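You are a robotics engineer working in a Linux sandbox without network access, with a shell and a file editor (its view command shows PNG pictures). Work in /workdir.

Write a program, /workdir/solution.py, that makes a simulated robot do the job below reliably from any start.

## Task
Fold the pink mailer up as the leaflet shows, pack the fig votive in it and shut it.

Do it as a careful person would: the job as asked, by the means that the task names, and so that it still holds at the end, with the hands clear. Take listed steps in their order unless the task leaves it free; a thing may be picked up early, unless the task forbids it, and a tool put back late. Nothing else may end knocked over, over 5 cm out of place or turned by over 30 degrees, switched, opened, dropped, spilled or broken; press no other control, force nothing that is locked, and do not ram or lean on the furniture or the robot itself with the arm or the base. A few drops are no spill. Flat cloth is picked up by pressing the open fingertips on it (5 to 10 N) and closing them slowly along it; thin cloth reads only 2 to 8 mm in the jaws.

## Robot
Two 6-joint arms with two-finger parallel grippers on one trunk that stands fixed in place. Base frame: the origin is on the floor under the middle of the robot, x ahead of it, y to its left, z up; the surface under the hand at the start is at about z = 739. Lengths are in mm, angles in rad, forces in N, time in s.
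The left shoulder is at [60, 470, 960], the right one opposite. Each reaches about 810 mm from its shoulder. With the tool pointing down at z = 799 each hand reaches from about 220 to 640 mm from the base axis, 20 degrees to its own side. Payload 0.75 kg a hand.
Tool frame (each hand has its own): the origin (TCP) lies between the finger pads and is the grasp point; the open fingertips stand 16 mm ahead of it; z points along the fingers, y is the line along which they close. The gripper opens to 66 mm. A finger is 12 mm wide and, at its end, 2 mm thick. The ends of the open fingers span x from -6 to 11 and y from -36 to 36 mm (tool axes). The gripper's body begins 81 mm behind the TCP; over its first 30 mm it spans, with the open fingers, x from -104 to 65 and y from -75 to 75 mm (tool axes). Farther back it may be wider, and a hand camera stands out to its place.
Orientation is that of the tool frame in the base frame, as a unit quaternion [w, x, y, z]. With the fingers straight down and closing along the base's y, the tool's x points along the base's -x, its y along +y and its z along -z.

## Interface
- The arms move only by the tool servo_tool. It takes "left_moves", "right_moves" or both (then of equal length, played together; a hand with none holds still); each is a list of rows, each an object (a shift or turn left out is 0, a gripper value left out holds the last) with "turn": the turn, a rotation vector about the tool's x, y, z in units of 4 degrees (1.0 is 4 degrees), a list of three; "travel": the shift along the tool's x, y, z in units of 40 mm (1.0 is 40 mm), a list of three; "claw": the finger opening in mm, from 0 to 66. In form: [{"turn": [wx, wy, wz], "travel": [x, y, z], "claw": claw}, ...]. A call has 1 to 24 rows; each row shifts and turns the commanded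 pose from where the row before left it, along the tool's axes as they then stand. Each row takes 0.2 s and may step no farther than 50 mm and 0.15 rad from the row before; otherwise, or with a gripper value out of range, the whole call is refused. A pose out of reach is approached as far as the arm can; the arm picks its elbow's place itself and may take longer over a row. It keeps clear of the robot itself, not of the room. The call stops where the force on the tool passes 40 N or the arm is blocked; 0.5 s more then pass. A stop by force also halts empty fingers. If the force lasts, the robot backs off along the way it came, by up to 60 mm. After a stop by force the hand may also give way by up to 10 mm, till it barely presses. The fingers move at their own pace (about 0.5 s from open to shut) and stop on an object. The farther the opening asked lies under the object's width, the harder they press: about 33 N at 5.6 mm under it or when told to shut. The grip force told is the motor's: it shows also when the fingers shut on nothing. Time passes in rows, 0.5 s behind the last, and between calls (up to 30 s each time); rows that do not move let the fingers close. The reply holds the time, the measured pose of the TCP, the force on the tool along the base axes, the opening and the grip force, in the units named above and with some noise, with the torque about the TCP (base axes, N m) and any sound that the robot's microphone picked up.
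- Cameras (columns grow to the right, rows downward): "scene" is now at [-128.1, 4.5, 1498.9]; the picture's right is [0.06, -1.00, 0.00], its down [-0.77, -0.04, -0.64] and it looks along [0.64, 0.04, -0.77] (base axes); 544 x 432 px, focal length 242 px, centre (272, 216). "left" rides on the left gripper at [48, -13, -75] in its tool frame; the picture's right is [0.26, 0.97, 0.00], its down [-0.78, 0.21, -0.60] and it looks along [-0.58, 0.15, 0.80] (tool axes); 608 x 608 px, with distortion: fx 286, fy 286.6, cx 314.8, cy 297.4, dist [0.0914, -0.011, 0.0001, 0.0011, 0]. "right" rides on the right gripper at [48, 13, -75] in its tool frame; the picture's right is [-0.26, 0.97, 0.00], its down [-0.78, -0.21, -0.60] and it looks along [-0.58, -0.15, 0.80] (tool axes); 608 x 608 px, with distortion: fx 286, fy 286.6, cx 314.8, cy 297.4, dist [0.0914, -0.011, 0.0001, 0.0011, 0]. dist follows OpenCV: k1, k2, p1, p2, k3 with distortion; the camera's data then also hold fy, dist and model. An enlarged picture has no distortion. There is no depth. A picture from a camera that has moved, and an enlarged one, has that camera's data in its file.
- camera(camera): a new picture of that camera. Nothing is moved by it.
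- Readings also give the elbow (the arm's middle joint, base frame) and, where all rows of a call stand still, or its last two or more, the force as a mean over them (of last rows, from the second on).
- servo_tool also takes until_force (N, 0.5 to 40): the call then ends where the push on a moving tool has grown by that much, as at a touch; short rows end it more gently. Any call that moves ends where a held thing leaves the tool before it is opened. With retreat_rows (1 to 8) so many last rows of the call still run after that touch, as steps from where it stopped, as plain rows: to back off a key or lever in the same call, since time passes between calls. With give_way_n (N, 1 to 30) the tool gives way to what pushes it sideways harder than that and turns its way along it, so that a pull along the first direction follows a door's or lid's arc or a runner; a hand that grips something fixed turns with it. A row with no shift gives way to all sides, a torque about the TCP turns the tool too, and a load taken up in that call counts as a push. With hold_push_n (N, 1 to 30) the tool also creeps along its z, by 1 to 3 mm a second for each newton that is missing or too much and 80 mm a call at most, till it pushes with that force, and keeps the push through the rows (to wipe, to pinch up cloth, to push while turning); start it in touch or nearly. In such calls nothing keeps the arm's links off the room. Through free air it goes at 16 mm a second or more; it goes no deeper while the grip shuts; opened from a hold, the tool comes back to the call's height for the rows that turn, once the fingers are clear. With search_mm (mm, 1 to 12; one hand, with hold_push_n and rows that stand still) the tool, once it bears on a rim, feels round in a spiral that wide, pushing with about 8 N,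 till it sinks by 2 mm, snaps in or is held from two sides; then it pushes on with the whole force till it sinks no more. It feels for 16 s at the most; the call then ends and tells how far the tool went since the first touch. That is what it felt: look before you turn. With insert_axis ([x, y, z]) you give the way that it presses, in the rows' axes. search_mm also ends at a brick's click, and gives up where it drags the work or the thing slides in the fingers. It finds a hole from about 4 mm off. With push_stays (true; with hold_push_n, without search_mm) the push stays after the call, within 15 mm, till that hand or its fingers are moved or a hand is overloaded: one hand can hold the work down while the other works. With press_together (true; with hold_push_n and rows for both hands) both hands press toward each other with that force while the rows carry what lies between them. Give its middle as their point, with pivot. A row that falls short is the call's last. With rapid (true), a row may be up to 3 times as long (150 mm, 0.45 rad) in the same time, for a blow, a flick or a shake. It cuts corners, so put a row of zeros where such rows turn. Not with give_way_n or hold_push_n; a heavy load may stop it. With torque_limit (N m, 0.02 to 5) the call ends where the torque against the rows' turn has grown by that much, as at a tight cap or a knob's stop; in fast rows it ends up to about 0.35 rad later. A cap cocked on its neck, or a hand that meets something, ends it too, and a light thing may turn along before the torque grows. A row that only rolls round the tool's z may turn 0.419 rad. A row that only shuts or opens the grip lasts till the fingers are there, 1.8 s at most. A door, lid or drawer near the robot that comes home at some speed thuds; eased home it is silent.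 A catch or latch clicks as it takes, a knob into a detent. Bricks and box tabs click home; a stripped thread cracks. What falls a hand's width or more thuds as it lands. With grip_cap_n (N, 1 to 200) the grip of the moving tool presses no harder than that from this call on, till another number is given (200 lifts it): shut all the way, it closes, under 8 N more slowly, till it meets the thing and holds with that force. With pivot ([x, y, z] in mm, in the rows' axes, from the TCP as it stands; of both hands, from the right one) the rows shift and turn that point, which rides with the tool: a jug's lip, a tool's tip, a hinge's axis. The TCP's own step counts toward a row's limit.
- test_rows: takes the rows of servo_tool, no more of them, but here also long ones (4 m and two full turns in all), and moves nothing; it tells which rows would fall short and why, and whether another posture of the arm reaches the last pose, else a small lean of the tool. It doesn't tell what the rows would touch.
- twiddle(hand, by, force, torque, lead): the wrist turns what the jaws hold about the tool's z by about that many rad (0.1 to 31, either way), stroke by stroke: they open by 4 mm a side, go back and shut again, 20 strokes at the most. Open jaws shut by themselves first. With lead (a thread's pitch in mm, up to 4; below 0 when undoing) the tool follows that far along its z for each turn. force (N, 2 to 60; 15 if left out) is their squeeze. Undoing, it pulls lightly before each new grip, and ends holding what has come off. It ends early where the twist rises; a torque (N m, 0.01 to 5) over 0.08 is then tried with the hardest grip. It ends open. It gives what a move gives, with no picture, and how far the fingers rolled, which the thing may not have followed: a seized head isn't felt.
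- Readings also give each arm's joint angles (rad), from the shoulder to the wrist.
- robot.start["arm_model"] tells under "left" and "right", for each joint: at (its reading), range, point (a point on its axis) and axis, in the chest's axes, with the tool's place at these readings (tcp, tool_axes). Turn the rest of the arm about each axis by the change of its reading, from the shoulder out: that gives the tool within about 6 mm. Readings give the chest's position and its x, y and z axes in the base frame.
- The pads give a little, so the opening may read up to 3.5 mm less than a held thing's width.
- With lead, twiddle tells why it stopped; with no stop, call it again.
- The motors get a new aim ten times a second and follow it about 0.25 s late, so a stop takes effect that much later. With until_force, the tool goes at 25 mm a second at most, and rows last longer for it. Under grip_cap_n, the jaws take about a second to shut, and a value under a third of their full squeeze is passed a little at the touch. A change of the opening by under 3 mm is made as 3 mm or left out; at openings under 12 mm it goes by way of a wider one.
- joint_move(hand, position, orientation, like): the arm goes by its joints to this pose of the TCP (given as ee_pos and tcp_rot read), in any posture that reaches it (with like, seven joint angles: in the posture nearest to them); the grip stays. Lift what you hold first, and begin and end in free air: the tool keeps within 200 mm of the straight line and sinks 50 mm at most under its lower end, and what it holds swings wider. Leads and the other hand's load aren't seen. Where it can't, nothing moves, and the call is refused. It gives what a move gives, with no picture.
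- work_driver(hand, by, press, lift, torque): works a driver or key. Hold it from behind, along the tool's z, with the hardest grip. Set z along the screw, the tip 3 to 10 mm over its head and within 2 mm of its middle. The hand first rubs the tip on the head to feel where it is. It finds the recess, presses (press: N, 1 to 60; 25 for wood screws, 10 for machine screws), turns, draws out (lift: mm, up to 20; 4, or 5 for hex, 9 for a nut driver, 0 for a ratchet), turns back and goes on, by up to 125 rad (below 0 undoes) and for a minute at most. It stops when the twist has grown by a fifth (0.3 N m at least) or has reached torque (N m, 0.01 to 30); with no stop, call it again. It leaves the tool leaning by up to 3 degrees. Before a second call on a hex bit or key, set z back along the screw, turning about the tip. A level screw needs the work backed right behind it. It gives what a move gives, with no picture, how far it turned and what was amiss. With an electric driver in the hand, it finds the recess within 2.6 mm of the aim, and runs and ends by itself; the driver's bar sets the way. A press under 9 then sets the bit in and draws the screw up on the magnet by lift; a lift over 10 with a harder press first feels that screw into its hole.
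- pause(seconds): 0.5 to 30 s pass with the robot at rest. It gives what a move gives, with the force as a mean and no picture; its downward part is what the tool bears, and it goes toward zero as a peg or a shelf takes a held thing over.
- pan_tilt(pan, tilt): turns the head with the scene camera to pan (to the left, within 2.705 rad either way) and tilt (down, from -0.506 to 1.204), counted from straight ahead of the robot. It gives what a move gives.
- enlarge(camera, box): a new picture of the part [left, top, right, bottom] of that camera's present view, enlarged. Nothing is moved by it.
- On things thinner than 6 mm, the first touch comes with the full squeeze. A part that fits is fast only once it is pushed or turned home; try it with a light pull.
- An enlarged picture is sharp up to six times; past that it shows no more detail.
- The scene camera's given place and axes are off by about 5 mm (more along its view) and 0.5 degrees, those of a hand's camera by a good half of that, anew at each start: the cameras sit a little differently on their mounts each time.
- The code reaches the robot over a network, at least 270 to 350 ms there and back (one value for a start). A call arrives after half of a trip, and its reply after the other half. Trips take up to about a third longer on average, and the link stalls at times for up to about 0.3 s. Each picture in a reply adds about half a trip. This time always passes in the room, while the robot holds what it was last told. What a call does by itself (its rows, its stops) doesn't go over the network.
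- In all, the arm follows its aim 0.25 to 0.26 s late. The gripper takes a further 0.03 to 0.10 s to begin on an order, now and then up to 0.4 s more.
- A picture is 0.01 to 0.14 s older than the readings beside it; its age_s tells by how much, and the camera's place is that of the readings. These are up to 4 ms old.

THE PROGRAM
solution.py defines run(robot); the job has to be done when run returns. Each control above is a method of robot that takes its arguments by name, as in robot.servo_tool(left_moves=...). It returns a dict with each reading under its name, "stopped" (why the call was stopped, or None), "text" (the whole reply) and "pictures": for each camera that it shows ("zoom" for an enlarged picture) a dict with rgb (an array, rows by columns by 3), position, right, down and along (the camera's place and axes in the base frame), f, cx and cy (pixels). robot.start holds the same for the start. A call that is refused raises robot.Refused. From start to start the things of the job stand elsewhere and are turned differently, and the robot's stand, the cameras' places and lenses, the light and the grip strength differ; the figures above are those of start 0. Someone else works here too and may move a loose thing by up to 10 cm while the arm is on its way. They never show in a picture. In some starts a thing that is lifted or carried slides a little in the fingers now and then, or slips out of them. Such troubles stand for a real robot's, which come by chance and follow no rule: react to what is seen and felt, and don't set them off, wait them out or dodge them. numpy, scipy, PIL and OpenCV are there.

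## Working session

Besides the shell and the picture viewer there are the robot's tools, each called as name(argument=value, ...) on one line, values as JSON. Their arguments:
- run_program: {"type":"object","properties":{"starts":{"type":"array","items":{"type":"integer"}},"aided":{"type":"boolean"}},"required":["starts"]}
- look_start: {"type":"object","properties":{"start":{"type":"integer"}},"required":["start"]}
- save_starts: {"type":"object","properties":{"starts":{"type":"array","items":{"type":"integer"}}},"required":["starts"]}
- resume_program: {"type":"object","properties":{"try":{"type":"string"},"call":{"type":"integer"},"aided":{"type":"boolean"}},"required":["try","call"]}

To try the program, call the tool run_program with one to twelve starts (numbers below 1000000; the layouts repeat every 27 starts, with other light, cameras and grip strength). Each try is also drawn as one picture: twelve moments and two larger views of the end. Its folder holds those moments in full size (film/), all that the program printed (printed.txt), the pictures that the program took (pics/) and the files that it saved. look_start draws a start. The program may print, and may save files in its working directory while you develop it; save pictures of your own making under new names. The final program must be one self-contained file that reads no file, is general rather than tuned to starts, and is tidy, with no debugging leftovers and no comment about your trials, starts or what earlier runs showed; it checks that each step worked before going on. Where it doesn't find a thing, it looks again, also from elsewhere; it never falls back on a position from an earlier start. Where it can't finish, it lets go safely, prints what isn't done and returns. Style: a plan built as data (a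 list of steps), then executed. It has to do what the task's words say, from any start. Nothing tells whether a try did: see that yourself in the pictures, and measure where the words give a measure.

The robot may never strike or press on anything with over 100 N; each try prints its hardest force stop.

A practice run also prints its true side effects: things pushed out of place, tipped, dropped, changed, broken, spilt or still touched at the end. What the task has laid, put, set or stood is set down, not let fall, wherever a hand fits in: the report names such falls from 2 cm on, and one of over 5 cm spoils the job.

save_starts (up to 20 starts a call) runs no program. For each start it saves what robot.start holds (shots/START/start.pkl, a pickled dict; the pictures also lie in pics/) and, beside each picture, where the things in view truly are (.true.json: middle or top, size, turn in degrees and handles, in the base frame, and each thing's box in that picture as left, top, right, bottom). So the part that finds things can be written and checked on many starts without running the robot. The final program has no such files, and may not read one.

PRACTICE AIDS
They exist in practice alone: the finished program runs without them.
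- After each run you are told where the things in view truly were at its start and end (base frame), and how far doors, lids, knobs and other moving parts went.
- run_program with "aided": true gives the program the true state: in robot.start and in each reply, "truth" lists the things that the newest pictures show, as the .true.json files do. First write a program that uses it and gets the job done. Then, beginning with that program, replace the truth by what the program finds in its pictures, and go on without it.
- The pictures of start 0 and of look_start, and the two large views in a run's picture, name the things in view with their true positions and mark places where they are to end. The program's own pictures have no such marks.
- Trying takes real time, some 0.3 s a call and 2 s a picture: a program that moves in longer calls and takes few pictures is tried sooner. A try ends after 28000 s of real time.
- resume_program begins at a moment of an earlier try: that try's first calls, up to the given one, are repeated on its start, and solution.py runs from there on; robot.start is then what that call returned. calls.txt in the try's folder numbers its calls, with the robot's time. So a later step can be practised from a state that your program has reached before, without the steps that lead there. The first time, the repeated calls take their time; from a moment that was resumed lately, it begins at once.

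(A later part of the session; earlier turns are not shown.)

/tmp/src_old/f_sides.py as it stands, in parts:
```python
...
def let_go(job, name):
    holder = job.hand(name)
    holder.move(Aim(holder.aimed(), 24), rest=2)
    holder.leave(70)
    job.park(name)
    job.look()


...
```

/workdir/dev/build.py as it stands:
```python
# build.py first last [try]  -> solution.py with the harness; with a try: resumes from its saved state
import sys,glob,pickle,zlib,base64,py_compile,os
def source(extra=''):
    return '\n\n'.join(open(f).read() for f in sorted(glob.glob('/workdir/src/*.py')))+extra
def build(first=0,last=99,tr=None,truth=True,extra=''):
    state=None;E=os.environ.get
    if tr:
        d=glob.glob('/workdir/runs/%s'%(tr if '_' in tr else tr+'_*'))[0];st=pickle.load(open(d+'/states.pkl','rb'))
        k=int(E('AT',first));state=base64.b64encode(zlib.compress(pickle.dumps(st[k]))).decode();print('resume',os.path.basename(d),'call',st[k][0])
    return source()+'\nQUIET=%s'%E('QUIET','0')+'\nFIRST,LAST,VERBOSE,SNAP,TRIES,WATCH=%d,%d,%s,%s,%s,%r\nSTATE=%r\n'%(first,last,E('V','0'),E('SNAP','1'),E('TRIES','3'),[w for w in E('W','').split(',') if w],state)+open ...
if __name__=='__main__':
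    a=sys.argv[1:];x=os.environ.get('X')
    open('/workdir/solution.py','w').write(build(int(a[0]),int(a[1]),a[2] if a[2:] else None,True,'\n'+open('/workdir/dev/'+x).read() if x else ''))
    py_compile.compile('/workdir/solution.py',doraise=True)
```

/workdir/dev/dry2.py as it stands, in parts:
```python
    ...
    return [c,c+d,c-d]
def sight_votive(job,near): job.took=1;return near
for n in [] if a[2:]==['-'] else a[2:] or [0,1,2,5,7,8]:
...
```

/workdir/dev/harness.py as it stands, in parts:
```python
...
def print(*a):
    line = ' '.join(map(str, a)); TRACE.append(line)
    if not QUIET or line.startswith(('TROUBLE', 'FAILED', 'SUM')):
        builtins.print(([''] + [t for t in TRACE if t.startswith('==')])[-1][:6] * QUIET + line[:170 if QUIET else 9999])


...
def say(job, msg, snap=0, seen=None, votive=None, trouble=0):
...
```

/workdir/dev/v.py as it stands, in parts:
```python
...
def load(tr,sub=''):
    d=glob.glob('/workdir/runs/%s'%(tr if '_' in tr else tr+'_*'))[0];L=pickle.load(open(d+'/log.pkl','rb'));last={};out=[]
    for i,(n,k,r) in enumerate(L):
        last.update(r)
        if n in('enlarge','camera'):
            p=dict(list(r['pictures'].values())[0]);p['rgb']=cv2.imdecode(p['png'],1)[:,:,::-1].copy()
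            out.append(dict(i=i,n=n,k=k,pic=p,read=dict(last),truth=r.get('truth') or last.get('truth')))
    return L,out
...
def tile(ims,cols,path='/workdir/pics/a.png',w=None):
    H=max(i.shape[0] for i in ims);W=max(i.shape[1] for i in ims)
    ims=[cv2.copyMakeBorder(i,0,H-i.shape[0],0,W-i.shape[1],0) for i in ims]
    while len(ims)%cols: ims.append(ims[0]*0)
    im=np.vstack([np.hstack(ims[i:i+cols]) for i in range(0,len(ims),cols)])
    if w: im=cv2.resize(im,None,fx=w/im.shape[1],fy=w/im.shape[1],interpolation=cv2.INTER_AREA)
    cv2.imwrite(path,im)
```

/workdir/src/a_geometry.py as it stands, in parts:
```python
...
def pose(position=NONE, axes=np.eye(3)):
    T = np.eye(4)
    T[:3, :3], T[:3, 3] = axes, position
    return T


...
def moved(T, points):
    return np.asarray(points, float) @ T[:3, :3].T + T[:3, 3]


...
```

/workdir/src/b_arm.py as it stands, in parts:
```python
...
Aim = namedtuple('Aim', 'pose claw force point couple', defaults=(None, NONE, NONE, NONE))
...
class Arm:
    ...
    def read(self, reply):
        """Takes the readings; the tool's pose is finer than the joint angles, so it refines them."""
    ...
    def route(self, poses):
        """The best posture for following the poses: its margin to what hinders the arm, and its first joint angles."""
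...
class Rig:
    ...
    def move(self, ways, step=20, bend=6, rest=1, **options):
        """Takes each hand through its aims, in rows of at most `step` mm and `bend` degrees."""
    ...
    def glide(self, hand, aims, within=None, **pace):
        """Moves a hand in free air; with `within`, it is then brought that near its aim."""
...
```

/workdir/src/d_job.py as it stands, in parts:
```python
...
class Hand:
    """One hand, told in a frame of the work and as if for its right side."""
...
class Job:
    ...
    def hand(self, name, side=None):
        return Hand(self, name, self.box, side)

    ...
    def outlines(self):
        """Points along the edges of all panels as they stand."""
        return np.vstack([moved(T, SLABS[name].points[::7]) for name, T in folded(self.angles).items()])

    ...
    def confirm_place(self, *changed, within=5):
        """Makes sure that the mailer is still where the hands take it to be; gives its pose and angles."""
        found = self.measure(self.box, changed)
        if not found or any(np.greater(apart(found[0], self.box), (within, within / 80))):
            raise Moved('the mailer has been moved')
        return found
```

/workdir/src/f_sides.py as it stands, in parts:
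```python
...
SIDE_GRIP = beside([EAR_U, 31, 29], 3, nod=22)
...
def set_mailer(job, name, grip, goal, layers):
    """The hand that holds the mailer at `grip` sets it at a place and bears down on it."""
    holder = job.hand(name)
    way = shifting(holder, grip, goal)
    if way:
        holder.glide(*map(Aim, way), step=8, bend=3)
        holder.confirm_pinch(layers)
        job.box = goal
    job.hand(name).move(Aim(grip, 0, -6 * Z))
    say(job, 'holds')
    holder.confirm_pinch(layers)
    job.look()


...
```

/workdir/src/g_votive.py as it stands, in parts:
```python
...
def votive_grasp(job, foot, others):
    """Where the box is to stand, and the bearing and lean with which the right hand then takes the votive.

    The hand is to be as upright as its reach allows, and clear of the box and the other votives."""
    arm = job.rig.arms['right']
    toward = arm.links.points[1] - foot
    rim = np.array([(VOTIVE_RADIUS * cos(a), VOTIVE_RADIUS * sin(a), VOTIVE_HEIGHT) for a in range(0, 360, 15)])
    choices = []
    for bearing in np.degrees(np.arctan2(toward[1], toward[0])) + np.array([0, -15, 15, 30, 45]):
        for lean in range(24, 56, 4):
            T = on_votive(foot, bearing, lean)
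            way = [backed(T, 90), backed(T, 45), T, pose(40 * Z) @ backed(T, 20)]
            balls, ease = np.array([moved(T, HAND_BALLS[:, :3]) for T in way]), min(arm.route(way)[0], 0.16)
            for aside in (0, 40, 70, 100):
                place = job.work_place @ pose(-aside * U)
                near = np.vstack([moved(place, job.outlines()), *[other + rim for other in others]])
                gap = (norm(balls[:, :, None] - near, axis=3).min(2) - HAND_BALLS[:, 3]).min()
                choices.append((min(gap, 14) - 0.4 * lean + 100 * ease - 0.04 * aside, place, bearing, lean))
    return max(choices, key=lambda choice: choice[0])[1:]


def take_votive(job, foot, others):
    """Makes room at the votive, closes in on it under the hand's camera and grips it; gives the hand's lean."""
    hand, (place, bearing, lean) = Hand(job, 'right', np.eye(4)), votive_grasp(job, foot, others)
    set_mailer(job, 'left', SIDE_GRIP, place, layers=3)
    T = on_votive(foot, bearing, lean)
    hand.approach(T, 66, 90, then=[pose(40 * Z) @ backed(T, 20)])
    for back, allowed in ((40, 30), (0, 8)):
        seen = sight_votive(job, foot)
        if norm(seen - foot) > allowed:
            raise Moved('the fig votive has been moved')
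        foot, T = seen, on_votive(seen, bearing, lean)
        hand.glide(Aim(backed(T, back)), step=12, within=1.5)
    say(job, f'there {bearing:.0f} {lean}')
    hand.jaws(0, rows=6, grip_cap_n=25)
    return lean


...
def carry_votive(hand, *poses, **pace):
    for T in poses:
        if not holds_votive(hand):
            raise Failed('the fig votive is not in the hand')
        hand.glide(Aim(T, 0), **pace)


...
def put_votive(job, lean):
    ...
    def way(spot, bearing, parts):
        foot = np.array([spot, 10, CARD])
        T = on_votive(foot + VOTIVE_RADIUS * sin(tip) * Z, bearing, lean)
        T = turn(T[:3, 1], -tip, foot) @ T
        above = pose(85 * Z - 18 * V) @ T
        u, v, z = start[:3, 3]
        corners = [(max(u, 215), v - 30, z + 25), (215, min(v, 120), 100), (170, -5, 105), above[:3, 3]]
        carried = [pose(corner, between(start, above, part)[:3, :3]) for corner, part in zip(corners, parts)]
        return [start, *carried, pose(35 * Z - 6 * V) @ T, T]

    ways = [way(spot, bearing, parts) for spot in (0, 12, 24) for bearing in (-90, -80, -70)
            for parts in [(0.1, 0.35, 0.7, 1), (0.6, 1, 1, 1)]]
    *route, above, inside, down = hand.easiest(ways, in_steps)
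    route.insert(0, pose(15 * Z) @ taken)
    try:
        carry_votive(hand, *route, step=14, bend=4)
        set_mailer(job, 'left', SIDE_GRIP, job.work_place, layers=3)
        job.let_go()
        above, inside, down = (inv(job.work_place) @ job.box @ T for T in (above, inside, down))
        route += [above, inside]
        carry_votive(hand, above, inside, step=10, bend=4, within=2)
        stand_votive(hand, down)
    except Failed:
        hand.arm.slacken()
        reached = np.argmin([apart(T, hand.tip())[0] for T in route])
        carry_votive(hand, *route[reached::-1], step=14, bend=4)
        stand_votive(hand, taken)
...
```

resume_program(try="074_start117", call=193, aided=true)

```text
start 117: the program ran to its end; ended at 1023 s after 282 calls; force stops 0; side effects: vt mailer left side is still touched; vt mailer left inner is still touched; vt fig was dropped, not set down; fig votive was let fall 5 cm into its place; picture: runs/077_start117/film.png
truly, at the start (base frame, mm): pink mailer middle [357.0, 88.0, 742.0], turned -45.0 degrees; fig votive middle [577.0, -89.0, 768.0], turned -37.0 degrees; pink mailer inside top [360.0, 91.0, 744.0], turned -45.0 degrees; pink mailer left lid wing middle [408.0, 279.0, 743.0], turned to 0.0 degrees (shut 90.0, open 0.0); pink mailer left back ear middle [339.0, 226.0, 743.0], turned to -0.0 degrees (shut 90.0, open 0.0); pink mailer lid middle [478.0, 209.0, 743.0], turned to 0.1 degrees (shut 90.0, open 0.0); pink mailer back wall middle [418.0, 149.0, 743.0], turned to 0.2 degrees (shut 90.0, open 0.0); grey silicone mat middle [446.0, 160.0, 741.0], turned -135.0 degrees; pink mailer left outer wall middle [274.0, 172.0, 742.0], turned to -0.0 degrees (shut 90.0, open 0.0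); pink mailer left wall top middle [250.0, 195.0, 742.0], turned to -0.0 degrees (shut 90.0, open 0.0); pink mailer tuck flap middle [535.0, 266.0, 744.0], turned to -0.0 degrees (shut 90.0, open 0.0); pink mailer left inner wall middle [228.0, 218.0, 742.0], turned to -0.0 degrees (shut 90.0, open 0.0); pink mailer right lid wing middle [548.0, 140.0, 743.0], turned to 0.0 degrees (shut 90.0, open 0.0); stencil wallet middle [492.0, 570.0, 907.0], turned -135.0 degrees; mailer leaflet middle [676.0, 308.0, 874.0], turned -45.0 degrees; pink mailer left front ear middle [220.0, 106.0, 742.0], turned to 0.0 degrees (shut 90.0, open 0.0)
truly, at the end (base frame, mm): pink mailer middle [367.0, 0.0, 745.0], turned -90.0 degrees; fig votive middle [566.0, -142.0, 775.0], turned -76.0 degrees; pink mailer inside top [371.0, 0.0, 746.0], turned -90.0 degrees; pink mailer left inner wall middle [367.0, 83.0, 773.0], turned to 94.4 degrees (shut 90.0, open 0.0); pink mailer left outer wall middle [367.0, 89.0, 772.0], turned to 89.6 degrees (shut 90.0, open 0.0); pink mailer left wall top middle [367.0, 87.0, 801.0], turned to 86.0 degrees (shut 90.0, open 0.0); pink mailer left lid wing middle [451.0, 101.0, 850.0], turned to 1.2 degrees (shut 90.0, open 0.0); pink mailer back wall middle [424.0, 1.0, 774.0], turned to 89.3 degrees (shut 90.0, open 0.0); grey silicone mat middle [446.0, 160.0, 741.0], turned -135.0 degrees; pink mailer lid middle [450.0, 3.0, 852.0], turned to -27.7 degrees (shut 90.0, open 0.0); pink mailer front wall middle [310.0, 1.0, 774.0], turned to 89.4 degrees (shut 90.0, open 0.0); pink mailer right inner wall middle [366.0, -80.0, 778.0], turned to 98.8 degrees (shut 90.0, open 0.0); pink mailer right wall top middle [366.0, -83.0, 807.0], turned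 to 80.4 degrees (shut 90.0, open 0.0); pink mailer right outer wall middle [366.0, -88.0, 777.0], turned to 89.6 degrees (shut 90.0, open 0.0); pink mailer tuck flap middle [488.0, 5.0, 923.0], turned to -0.1 degrees (shut 90.0, open 0.0); pink mailer right lid wing middle [450.0, -96.0, 856.0], turned to 0.4 degrees (shut 90.0, open 0.0)
truly, parts that move: pink mailer left lid wing turns from 90 (shut) to 0 (open) degrees: 0 at the start, 0 to 1.3 on the way, 1.2 at the end; pink mailer left back ear turns from 90 (shut) to 0 (open) degrees: -0 at the start, -17.5 to 153.8 on the way, 89.5 at the end; pink mailer lid turns from 90 (shut) to 0 (open) degrees: 0.1 at the start, -52 to 14.3 on the way, -27.7 at the end; pink mailer back wall turns from 90 (shut) to 0 (open) degrees: 0.2 at the start, -2.2 to 143.9 on the way, 89.3 at the end; pink mailer left outer wall turns from 90 (shut) to 0 (open) degrees: -0 at the start, -0.1 to 90.4 on the way, 89.6 at the end; pink mailer left wall top turns from 90 (shut) to 0 (open) degrees: -0 at the start, -0.2 to 98.5 on the way, 86 at the end; pink mailer tuck flap turns from 90 (shut) to 0 (open) degrees: -0 at the start, -0.1 to -0 on the way, -0.1 at the end; pink mailer left inner wall turns from 90 (shut) to 0 (open) degrees: -0 at the start, -0 to 109.5 on the way, 94.4 at the end
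 err 0,1,0 Lbe+6 Rbe+6
  seen 380 0.96 err -1,1,0 Lbe+6
  end box 1,-1,0 0/0 f=88 b=69 Rbe=90 
== 9 fold the right front ear (261, 626s)
  seen 366 0.96 err 0,0,0 Lbe+6
  end box 0,0,0 0/0 Rfe=89 
== 10 fold the left back ear (271, 652s)
  seen 409 0.97 err 0,1,0 Lbe+6
  seen 380 0.97 err 0,1,0 Lbe+6
  end box 0,-1,0 -1/0 b=73 Lbe=89 
== 11 fold the left front ear (293, 696s)
  end box 0,-1,0 0/0 Lfe=90 
== 12 raise the left outer wall (303, 722s)
  end box 0,0,0 -1/0 Lo=43 
== 13 raise the right outer wall (315, 751s)
  end box 0,-1,0 0/0 Ro=42 
== 14 lock the left inner wall (339, 800s)
  seen 460 0.97 err 2,3,-1 
   [364 heard click, click]
  seen 393 0.96 err 2,3,-1 
  end box -2,-3,4 1/2 b=89 Lt=81 Li=98 Rbe=92 
== 15 lock the right inner wall (368, 860s)
   [388 stop: row 14 (right hand): the held thing left the tool; the commanded]
   [392 heard click, click]
  end box 0,-2,1 -1/1 Lo=90 Rbe=90 Rt=80 Ri=99 
== 16 pack the fig votive (396, 912s)
found 582,-88,749 err [ 2.7  3.3 -3.5]
  holds box 1,3,11 0/2 |l -84,34,35 e1,3,6 r1,0,0 F2,1,3 g8 
  seen 368 0.84 err -2,7,1 b-4
label [580.1 -89.7 784.2] 22.2 579,-91,751 err [ 0.2 -0.1 -1.2]
label [579.3 -91.1 786.4] 21.9 579,-91,752 err [ 0.2 -0.1 -1. ]
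  there -114 24 box 0,-7,9 -1/2 |l -86,25,32 e-2,2,3 r0,0,0 F-2,-1,1 g8 |r 133,196,18 e1,-3,-6 r-1,0,0 F-7,15,-3 g66 
   [inject slip votive]
TROUBLE the fig votive is not in the hand ['pack_votive:1447', 'put_votive:1433']
  TROUBLE the fig votive is not in the hand box 0,-8,8 -1/2 fig 189,184,34/88 f=89 |l -86,25,31 e-2,2,2 r0,0,0 F-2,-1,1 g8 |r 259,164,107 e0,0,0 r0,0,0 F-4,8,-1 g25 
  holds box 1,-2,2 0/1 Lt=84 |l -84,30,28 e1,-1,-1 r0,0,0 F-3,-1,8 g8 
  seen 359 0.94 err -1,2,1 
TROUBLE the fig votive is not in sight ['pack_votive:1444']
  TROUBLE the fig votive is not in sight box 1,-2,2 -1/2 |l -83,32,28 e1,-1,-1 r0,0,0 F-3,-1,8 g8 
  holds box 0,-2,2 0/1 Li=95 |l -85,30,28 e0,-1,-1 r0,0,0 F3,3,12 g8 
  seen 359 0.94 err -1,2,2 
TROUBLE the fig votive is not in sight ['pack_votive:1444']
  TROUBLE the fig votive is not in sight box 1,-2,2 -2/2 |l -84,31,28 e0,-1,-1 r0,0,-1 F4,2,10 g8 
  holds box 1,0,2 0/2 Lt=86 |l -85,33,29 e0,2,0 r0,0,0 F0,-1,9 g8 
  seen 359 0.94 err -1,3,1 
TROUBLE the fig votive is not in sight ['pack_votive:1444']
  TROUBLE the fig votive is not in sight box 1,-2,3 -1/2 |l -84,32,29 e0,2,0 r0,0,0 F0,0,10 g8 
FAILED the fig votive is not in sight
SUM f=89 b=89 lid=-28 tuck=-0 Llidw=1 Lo=90 Lt=86 Li=94 Rlidw=0 Ro=90 Rt=80 Ri=99
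```

```bash
cd /workdir; sed -n '1,/== 8/p' runs/077_start117/trace.txt | cut -c1-190; ls runs/077_start117/pics | tail -12
```

```text
== 7 raise the back wall (193, 436s)
   [inject slip heel]
TROUBLE the left hand does not hold the card ['take_hold:751', 'hold_to_heel:1055']
  TROUBLE the left hand does not hold the card box -12,-5,0 -11/0 fig 284,26,27/0 f=85 |l -48,-21,74 e-1,0,0 r0,0,0 F5,-1,-2 g0 
  heeled box -18,1,65 1/26 f=88 Lo=3 Lt=12 Li=11 |l -44,-57,73 e-1,0,-1 r0,0,0 F1,0,-3 g2 
  there box -18,3,68 0/26 |l -44,-55,75 e-1,3,2 r0,0,0 F2,1,-3 g2 |r 30,191,82 e0,1,1 r0,0,0 F8,-5,2 g60 
  bent box -4,2,0 -2/0 f=71 b=139 lid=-47 Lbe=-5 Lo=0 Rbe=-5 |l -26,-61,18 e-4,2,0 r0,0,0 F0,5,-3 g2 |r 44,10,113 e-3,4,4 r1,-1,0 F4,-3,19 g2 
  free box -1,2,1 -1/0 f=92 b=81 lid=-29 Lbe=-6 Lt=1 Rbe=-6 |l -22,-55,20 e0,1,0 r0,0,0 F-5,-5,2 g2 |r 47,96,124 e0,2,-1 r0,0,0 F5,-3,5 g50 
  seen 454 0.98 err 0,1,0 Lbe+6 Rbe+6
  end box 0,-1,1 0/0 Li=1 
== 8 fold the right back ear (238, 577s)
521_zoom.json
521_zoom.png
525_zoom.json
525_zoom.png
526_zoom.json
526_zoom.png
529_right.json
529_right.png
531_left.json
531_left.png
532_zoom.json
532_zoom.png
```

```bash
cd /workdir/dev; python - <<'E'
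from v import *
ims=[cv2.imread('/workdir/runs/077_start117/pics/%s.png'%n) for n in('526_zoom','529_right','532_zoom')]
print([i.shape for i in ims])
tile(ims[:2],2,w=1500)
import json
print([t for t in json.load(open('/workdir/shots/9/pics/000_right.true.json'))['things']+json.load(open('/workdir/shots/9/pics/000_scene.true.json'))['things'] if 'fig' in t['name'] or 'board' in t['name']])
E
```

```text
[(432, 544, 3), (608, 608, 3), (432, 544, 3)]
[{'name': 'fig votive', 'centre': [577.0, -89.0, 768.0], 'size': [52.0, 52.0, 35.0], 'yaw': -37.0, 'tilt': 0, 'foot_top_z': [750.0, 785.0]}, {'name': 'fig votive', 'centre': [577.0, -89.0, 768.0], 'size': [52.0, 52.0, 35.0], 'yaw': -37.0, 'tilt': 0, 'foot_top_z': [750.0, 785.0], 'box': [253, 145, 267, 161]}]
```

View /workdir/pics/a.png

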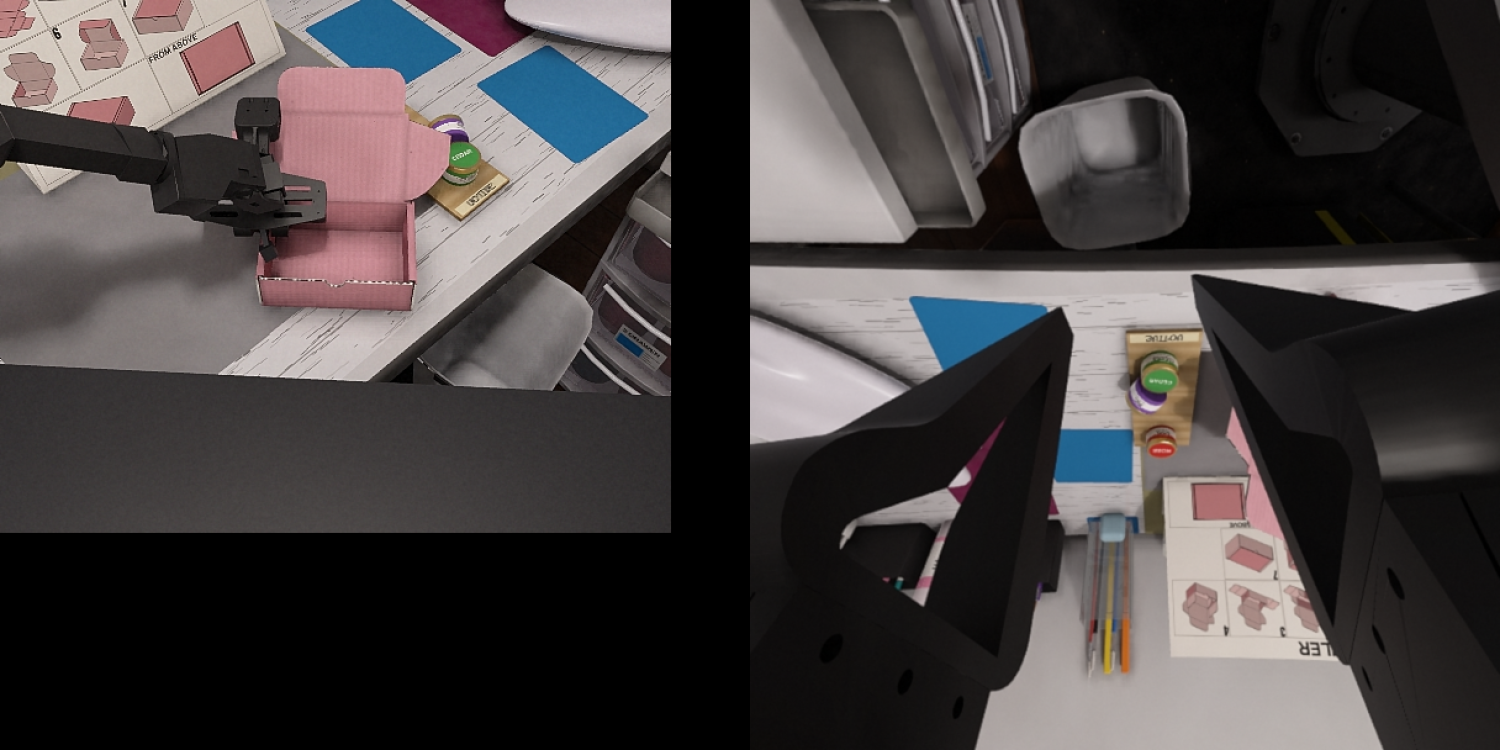

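```bash
cd /workdir; python - <<'E'
def sub(f,a,b):
    s=open(f).read();assert s.count(a)==1,(f,a,s.count(a));open(f,'w').write(s.replace(a,b))
g='src/g_votive.py'
sub(g,'''                place = job.work_place @ pose(-aside * U)
                near = np.vstack([moved(place, job.outlines()), *[other + rim for other in others]])
''','''                near = np.vstack([moved(job.work_place, outlines - aside * U), *[other + rim for other in others]])
''')
sub(g,'''                choices.append((min(gap, 14) - 0.4 * lean + 100 * ease - 0.04 * aside, place, bearing, lean))
''','''                choices.append((min(gap, 14) - 0.4 * lean + 100 * ease - 0.5 * aside ** 0.5, aside, bearing, lean))
''')
sub(g,"    return max(choices, key=lambda choice: choice[0])[1:]\n","    return max(choices)[1:]\n")
sub(g,"    choices = []\n","    outlines, choices = job.outlines(), []\n")
sub(g,'''"""Where the box is to stand, and the bearing and lean with which the right hand then takes the votive.''','''"""How far to the left the box has to go, and the bearing and lean with which the right hand then takes the votive.''')
sub(g,'''    hand, (place, bearing, lean) = Hand(job, 'right', np.eye(4)), votive_grasp(job, foot, others)
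    set_mailer(job, 'left', SIDE_GRIP, place, layers=3)
''','''    hand, (aside, bearing, lean) = Hand(job, 'right', np.eye(4)), votive_grasp(job, foot, others)
    set_mailer(job, 'left', SIDE_GRIP, job.work_place @ pose(-aside * U), layers=3) if aside else job.let_go()
''')
sub(g,"(215, min(v, 120), 100), (170, -5, 105)","(205, min(v, 120), 100), (150, 15, 105)")
sub(g,'''        carry_votive(hand, *route, step=14, bend=4)
        set_mailer(job, 'left', SIDE_GRIP, job.work_place, layers=3)
        job.let_go()
        above,''','''        carry_votive(hand, *route[:3], step=14, bend=4)
        if job.hold:
            set_mailer(job, 'left', SIDE_GRIP, job.work_place, layers=3)
            job.let_go()
        carry_votive(hand, *route[3:], step=14, bend=4)
        job.confirm_place()
        above,''')
sub(g,'''    set_mailer(job, 'left', SIDE_GRIP, job.work_place @ pose(-aside * U), layers=3) if aside else job.let_go()
''','''    if aside:
        set_mailer(job, 'left', SIDE_GRIP, job.work_place @ pose(-aside * U), layers=3)
    else:
        job.let_go()
''')
sub(g,"say(job, f'there {bearing:.0f} {lean}')","say(job, f'there {bearing:.0f} {lean} aside {aside}')")
sub('src/f_sides.py',"    job.hand(name).move(Aim(grip, 0, -6 * Z))\n","    job.hand(name).glide(Aim(grip, 0, -6 * Z), within=4)\n")
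E
cd dev; sed -i 's/^def sight_votive(job,near): job.took=1;return near/def sight_votive(job,near): job.took=1;return near\n_vg=votive_grasp\ndef votive_grasp(*k): r=_vg(*k);print("  grasp",np.round(r));return r/' dry2.py; (FING=1 python dry2.py 16 16 0 1 2 3 4 > /tmp/d0.txt 2>&1 &); FING=1 python dry2.py 16 16 5 6 7 8 9 > /tmp/d1.txt 2>&1; sleep 15; cat /tmp/d0.txt /tmp/d1.txt | cut -c1-300
```

```text
  work [350.  17.]
  grasp [   0. -105.   24.]
start 0 [392.  53.] 221 calls 436 s
  work [360.  78.]
  grasp [   0. -160.   36.]
start 1 [392. 124.] 220 calls 435 s
    16 pack the fig votive: r fing-1/votives 17; r cam/votives 16; r fing-1/right wall top -3; r fing-1/right inner wall -4
  work [350.  18.]
  grasp [ 40. -97.  24.]
start 2 [322. 124.] 229 calls 445 s
    16 pack the fig votive: l fing-1/left inner wall -6; l fing-1/left back ear -5; l fing-1/left outer wall -3; l fing-1/left wall top -7; ~l fing-1/left inner wall -3; ~l fing+1/left outer wall -2; l fing+1/left outer wall -6; l fing+1/left back ear -4; l fing+1/left wall top -5; l fing+1/left inn
  work [360.  78.]
  grasp [   0. -102.   24.]
start 3 [392. 124.] 220 calls 435 s
  work [350.  17.]
  grasp [   0. -109.   24.]
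start 4 [392.  53.] 221 calls 436 s
    16 pack the fig votive: r fing-1/right wall top -5; r fing-1/right inner wall -6
  work [350.  17.]
  grasp [   0. -104.   24.]
start 5 [357.  88.] 221 calls 436 s
  work [350.  18.]
  grasp [  0. -99.  24.]
start 6 [322. 124.] 221 calls 438 s
    16 pack the fig votive: r fing+1/votives 15; r fing-1/right wall top -5; r fing-1/right inner wall -6
  work [360.  78.]
  grasp [ 100. -154.   32.]
start 7 [357. 159.] 228 calls 446 s
    16 pack the fig votive: l fing-1/left inner wall -3; l fing-1/left outer wall -6; l fing-1/left wall top -6; ~l fing-1/left inner wall -3; ~l fing+1/left outer wall -2; l fing+1/left outer wall -4; r cam/votives 14; l fing+1/left back ear -3; l fing+1/left wall top -7; l fing+1/left inner wall -
  work [360.  78.]
  grasp [   0. -147.   36.]
start 8 [428.  88.] 220 calls 435 s
    16 pack the fig votive: r cam/votives 9; r fing-1/right outer wall -3; r fing-1/right wall top -7; r fing-1/right inner wall -8
  work [350.  17.]
  grasp [  0. -99.  24.]
start 9 [357.  88.] 221 calls 436 s
```

```bash
cd /workdir; ls; ls dev src; wc -l src/*; cat src/g_votive.py
```

```text
__pycache__
dev
geo.py
pics
runs
shots
solution.py
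src
start0
summ.py
dev:
an10.py
an11.py
an12.py
an13.py
an14.py
an15.py
an3.py
an4.py
an5.py
an6.py
an7.py
an8.py
an9.py
arm.py
armlib.py
base.py
body.py
build.py
cal0.py
cal1.py
cal2.py
cal3.py
cal4.py
cal_s0.py
calc.pkl
calo.py
calviews.pkl
col.py
ctl.py
dry.py
dry2.py
e1.py
e10.py
e11.py
e12.py
e13.py
e2.py
e3.py
e4.py
e5.py
e6.py
e7.py
e8.py
e9.py
exp.py
final.py
fing.py
fingX.pkl
fit0.py
harness.py
heel1.py
heel2.py
k.py
kin.py
leaf.py
marg0.pkl
marg1.pkl
mk.sh
ov.py
place1.py
place2.py
place3.py
place4.py
plan2.py
seg.pkl
selcal.py
sheet.py
t1.py
t2.py
t3.py
t4.py
t5.py
thawk.py
tl.py
tl2.py
top.py
v.py
views.pkl
vis.py
vs.py
vt1.py
vt2.py
vt3.py
vt4.py
vt5.py
vv0.py
vv1.py
x1.py
x2.py
x3.py
x4.py
x5.py
x6.py
x7.py
x_slip.py

src:
a_geometry.py
b_arm.py
c_sight.py
d_job.py
d_setup.py
e_steps.py
f_sides.py
g_votive.py
h_lid.py
p_plan.py
  147 src/a_geometry.py
  277 src/b_arm.py
  185 src/c_sight.py
  232 src/d_job.py
   94 src/d_setup.py
  156 src/e_steps.py
  174 src/f_sides.py
  176 src/g_votive.py
  126 src/h_lid.py
   69 src/p_plan.py
 1636 total
# ---------------------------------------------------------------- the votive

VOTIVE_RADIUS, VOTIVE_HEIGHT, LABEL_RADIUS = 26, 35, 21.8
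FIG, OTHER_SCENTS = 276, (2, 115)                       # the hues of the labels on the lids
# Balls (middle and radius) that cover the open right hand, in the tip's frame.
HAND_BALLS = np.array([(0, s * y, z, r) for s in (-1, 1) for y, z, r in
                       [(36, -5, 8), (41, -25, 14), (47, -50, 21), (55, -75, 26), (58, -106, 28), (20, -106, 28)]]
                      + [(54, 13, -102, 31), (-50, 0, -131, 32), (-92, 0, -131, 32), (0, 0, -140, 45), (0, 0, -190, 45)])


def find_label(view, hue, z):
    """The middle and the radius of the round, lettered label of this hue, taken to lie level at height z; or None."""
    hues, saturation, value = cv2.cvtColor(view.rgb / 255, cv2.COLOR_RGB2HSV).transpose(2, 0, 1)
    tinted = (abs((hues - hue + 180) % 360 - 180) < 24) & (saturation > 0.3 + 0.25 * (hue < 20)) & (value > 0.15)
    found = []
    for outline in cv2.findContours(np.uint8(tinted), cv2.RETR_EXTERNAL, cv2.CHAIN_APPROX_NONE)[0]:
        hull = cv2.convexHull(outline)
        if cv2.contourArea(hull) > 100:
            points = np.float32(view.on_level(hull[:, 0], z)[:, :2])
            middle, radius = cv2.minEnclosingCircle(points)
            roundness = cv2.contourArea(points) / (np.pi * radius ** 2)
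            inside = cv2.fillConvexPoly(np.zeros(tinted.shape, np.uint8), hull, 1) > 0
            if 0.75 < radius / LABEL_RADIUS < 1.35 and roundness > 0.7 and 0.02 < 1 - tinted[inside].mean() < 0.45:
                found.append((roundness, np.array([*middle, z]), radius))
    return max(found, key=lambda entry: entry[0])[1:] if found else None


def views_round(job):
    """Pictures of the table round the mailer: from the head, from each parked hand, and from the head again."""
    yield job.close_up([job.box[:3, 3]], 330)
    yield from map(job.hand_view, ('right', 'left'))
    yield job.close_up([job.box[:3, 3]], 550)


def find_votives(job):
    """The feet of the fig votive, and of the other ones that are seen with it."""
    for view in views_round(job):
        labels = [find_label(view, hue, job.box[2, 3] + VOTIVE_HEIGHT + 6) for hue in (FIG, *OTHER_SCENTS)]
        if labels[0]:
            return [label[0] - VOTIVE_HEIGHT * Z for label in labels if label]
    raise Failed('the fig votive is not in sight')


def sight_votive(job, near):
    """The fig votive's foot as the right hand's camera sees it; the label's size tells how far off it is."""
    view = job.hand_view('right')
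    label = find_label(view, FIG, near[2] + VOTIVE_HEIGHT)
    if not label:
        raise Moved('the fig votive is no longer before the hand')
    eye = view.camera[:3, 3]
    say(job, f'label {label[0].round(1)} {label[1]:.1f}', votive=eye + (label[0] - eye) * LABEL_RADIUS / label[1] - VOTIVE_HEIGHT * Z)
    return eye + (label[0] - eye) * LABEL_RADIUS / label[1] - VOTIVE_HEIGHT * Z


def on_votive(foot, bearing, lean):
    """The pose that takes a votive by its sides, with the hand leaning toward the bearing."""
    out = np.array([cos(bearing), sin(bearing), 0])
    return hand_at(foot + 25 * Z, -sin(lean) * out - cos(lean) * Z, out, [0, 0, -10])


def votive_grasp(job, foot, others):
    """How far to the left the box has to go, and the bearing and lean with which the right hand then takes the votive.

    The hand is to be as upright as its reach allows, and clear of the box and the other votives."""
    arm = job.rig.arms['right']
    toward = arm.links.points[1] - foot
    rim = np.array([(VOTIVE_RADIUS * cos(a), VOTIVE_RADIUS * sin(a), VOTIVE_HEIGHT) for a in range(0, 360, 15)])
    outlines, choices = job.outlines(), []
    for bearing in np.degrees(np.arctan2(toward[1], toward[0])) + np.array([0, -15, 15, 30, 45]):
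        for lean in range(24, 56, 4):
            T = on_votive(foot, bearing, lean)
            way = [backed(T, 90), backed(T, 45), T, pose(40 * Z) @ backed(T, 20)]
            balls, ease = np.array([moved(T, HAND_BALLS[:, :3]) for T in way]), min(arm.route(way)[0], 0.16)
            for aside in (0, 40, 70, 100):
                near = np.vstack([moved(job.work_place, outlines - aside * U), *[other + rim for other in others]])
                gap = (norm(balls[:, :, None] - near, axis=3).min(2) - HAND_BALLS[:, 3]).min()
                choices.append((min(gap, 14) - 0.4 * lean + 100 * ease - 0.5 * aside ** 0.5, aside, bearing, lean))
    return max(choices)[1:]


def take_votive(job, foot, others):
    """Makes room at the votive, closes in on it under the hand's camera and grips it; gives the hand's lean."""
    hand, (aside, bearing, lean) = Hand(job, 'right', np.eye(4)), votive_grasp(job, foot, others)
    if aside:
        set_mailer(job, 'left', SIDE_GRIP, job.work_place @ pose(-aside * U), layers=3)
    else:
        job.let_go()
    T = on_votive(foot, bearing, lean)
    hand.approach(T, 66, 90, then=[pose(40 * Z) @ backed(T, 20)])
    for back, allowed in ((40, 30), (0, 8)):
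        seen = sight_votive(job, foot)
        if norm(seen - foot) > allowed:
            raise Moved('the fig votive has been moved')
        foot, T = seen, on_votive(seen, bearing, lean)
        hand.glide(Aim(backed(T, back)), step=12, within=1.5)
    say(job, f'there {bearing:.0f} {lean} aside {aside}')
    hand.jaws(0, rows=6, grip_cap_n=25)
    return lean


def holds_votive(hand):
    return 2 * VOTIVE_RADIUS - 9 < hand.arm.gap < 2 * VOTIVE_RADIUS + 3


def carry_votive(hand, *poses, **pace):
    for T in poses:
        if not holds_votive(hand):
            raise Failed('the fig votive is not in the hand')
        hand.glide(Aim(T, 0), **pace)


def stand_votive(hand, T):
    """Lowers the votive until it stands, and opens."""
    carry_votive(hand, pose(6 * Z) @ T, step=6, within=1.5)
    hand.move(Aim(T, 0, -3 * Z), step=1.5, rest=2)
    for _ in range(4):
        if hand.tip()[2, 3] > T[2, 3] + 5 and hand.arm.force[2] < 12:
            hand.move(Aim(pose(-6 * Z) @ hand.aimed(), 0, -3 * Z), step=1.5, rest=2)
    say(hand.job, 'down', snap=1)
    hand.move(Aim(hand.aimed(), 66), rest=3)


def put_votive(job, lean):
    """Lifts the votive, carries it round the lid and over the wall, and sets it on the floor of the box.

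    If that fails while the votive is still in the hand, it is stood back where it was taken."""
    hand = Hand(job, 'right', job.work_place)
    taken = hand.aimed()
    start, tip = pose(40 * Z) @ backed(taken, 20), max(lean - 36, 0)

    def way(spot, bearing, parts):
        foot = np.array([spot, 10, CARD])
        T = on_votive(foot + VOTIVE_RADIUS * sin(tip) * Z, bearing, lean)
        T = turn(T[:3, 1], -tip, foot) @ T
        above = pose(85 * Z - 18 * V) @ T
        u, v, z = start[:3, 3]
        corners = [(max(u, 215), v - 30, z + 25), (205, min(v, 120), 100), (150, 15, 105), above[:3, 3]]
        carried = [pose(corner, between(start, above, part)[:3, :3]) for corner, part in zip(corners, parts)]
        return [start, *carried, pose(35 * Z - 6 * V) @ T, T]

    ways = [way(spot, bearing, parts) for spot in (0, 12, 24) for bearing in (-90, -80, -70)
            for parts in [(0.1, 0.35, 0.7, 1), (0.6, 1, 1, 1)]]
    *route, above, inside, down = hand.easiest(ways, in_steps)
    route.insert(0, pose(15 * Z) @ taken)
    try:
        carry_votive(hand, *route[:3], step=14, bend=4)
        if job.hold:
            set_mailer(job, 'left', SIDE_GRIP, job.work_place, layers=3)
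            job.let_go()
        carry_votive(hand, *route[3:], step=14, bend=4)
        job.confirm_place()
        above, inside, down = (inv(job.work_place) @ job.box @ T for T in (above, inside, down))
        route += [above, inside]
        carry_votive(hand, above, inside, step=10, bend=4, within=2)
        stand_votive(hand, down)
    except Failed:
        hand.arm.slacken()
        reached = np.argmin([apart(T, hand.tip())[0] for T in route])
        carry_votive(hand, *route[reached::-1], step=14, bend=4)
        stand_votive(hand, taken)
        raise
    hand.glide(Aim(inside), Aim(above), step=10)
    job.park('right')


def pack_votive(job):
    def packed(foot):
        return all(abs(moved(inv(job.box), foot)[:2]) < (65, 40))

    foot, *others = find_votives(job)
    say(job, 'found', votive=foot)
    if not packed(foot):
        put_votive(job, take_votive(job, foot, others))
        job.look()
        if not packed(find_votives(job)[0]):
            raise Failed('the fig votive is not in the box')
```

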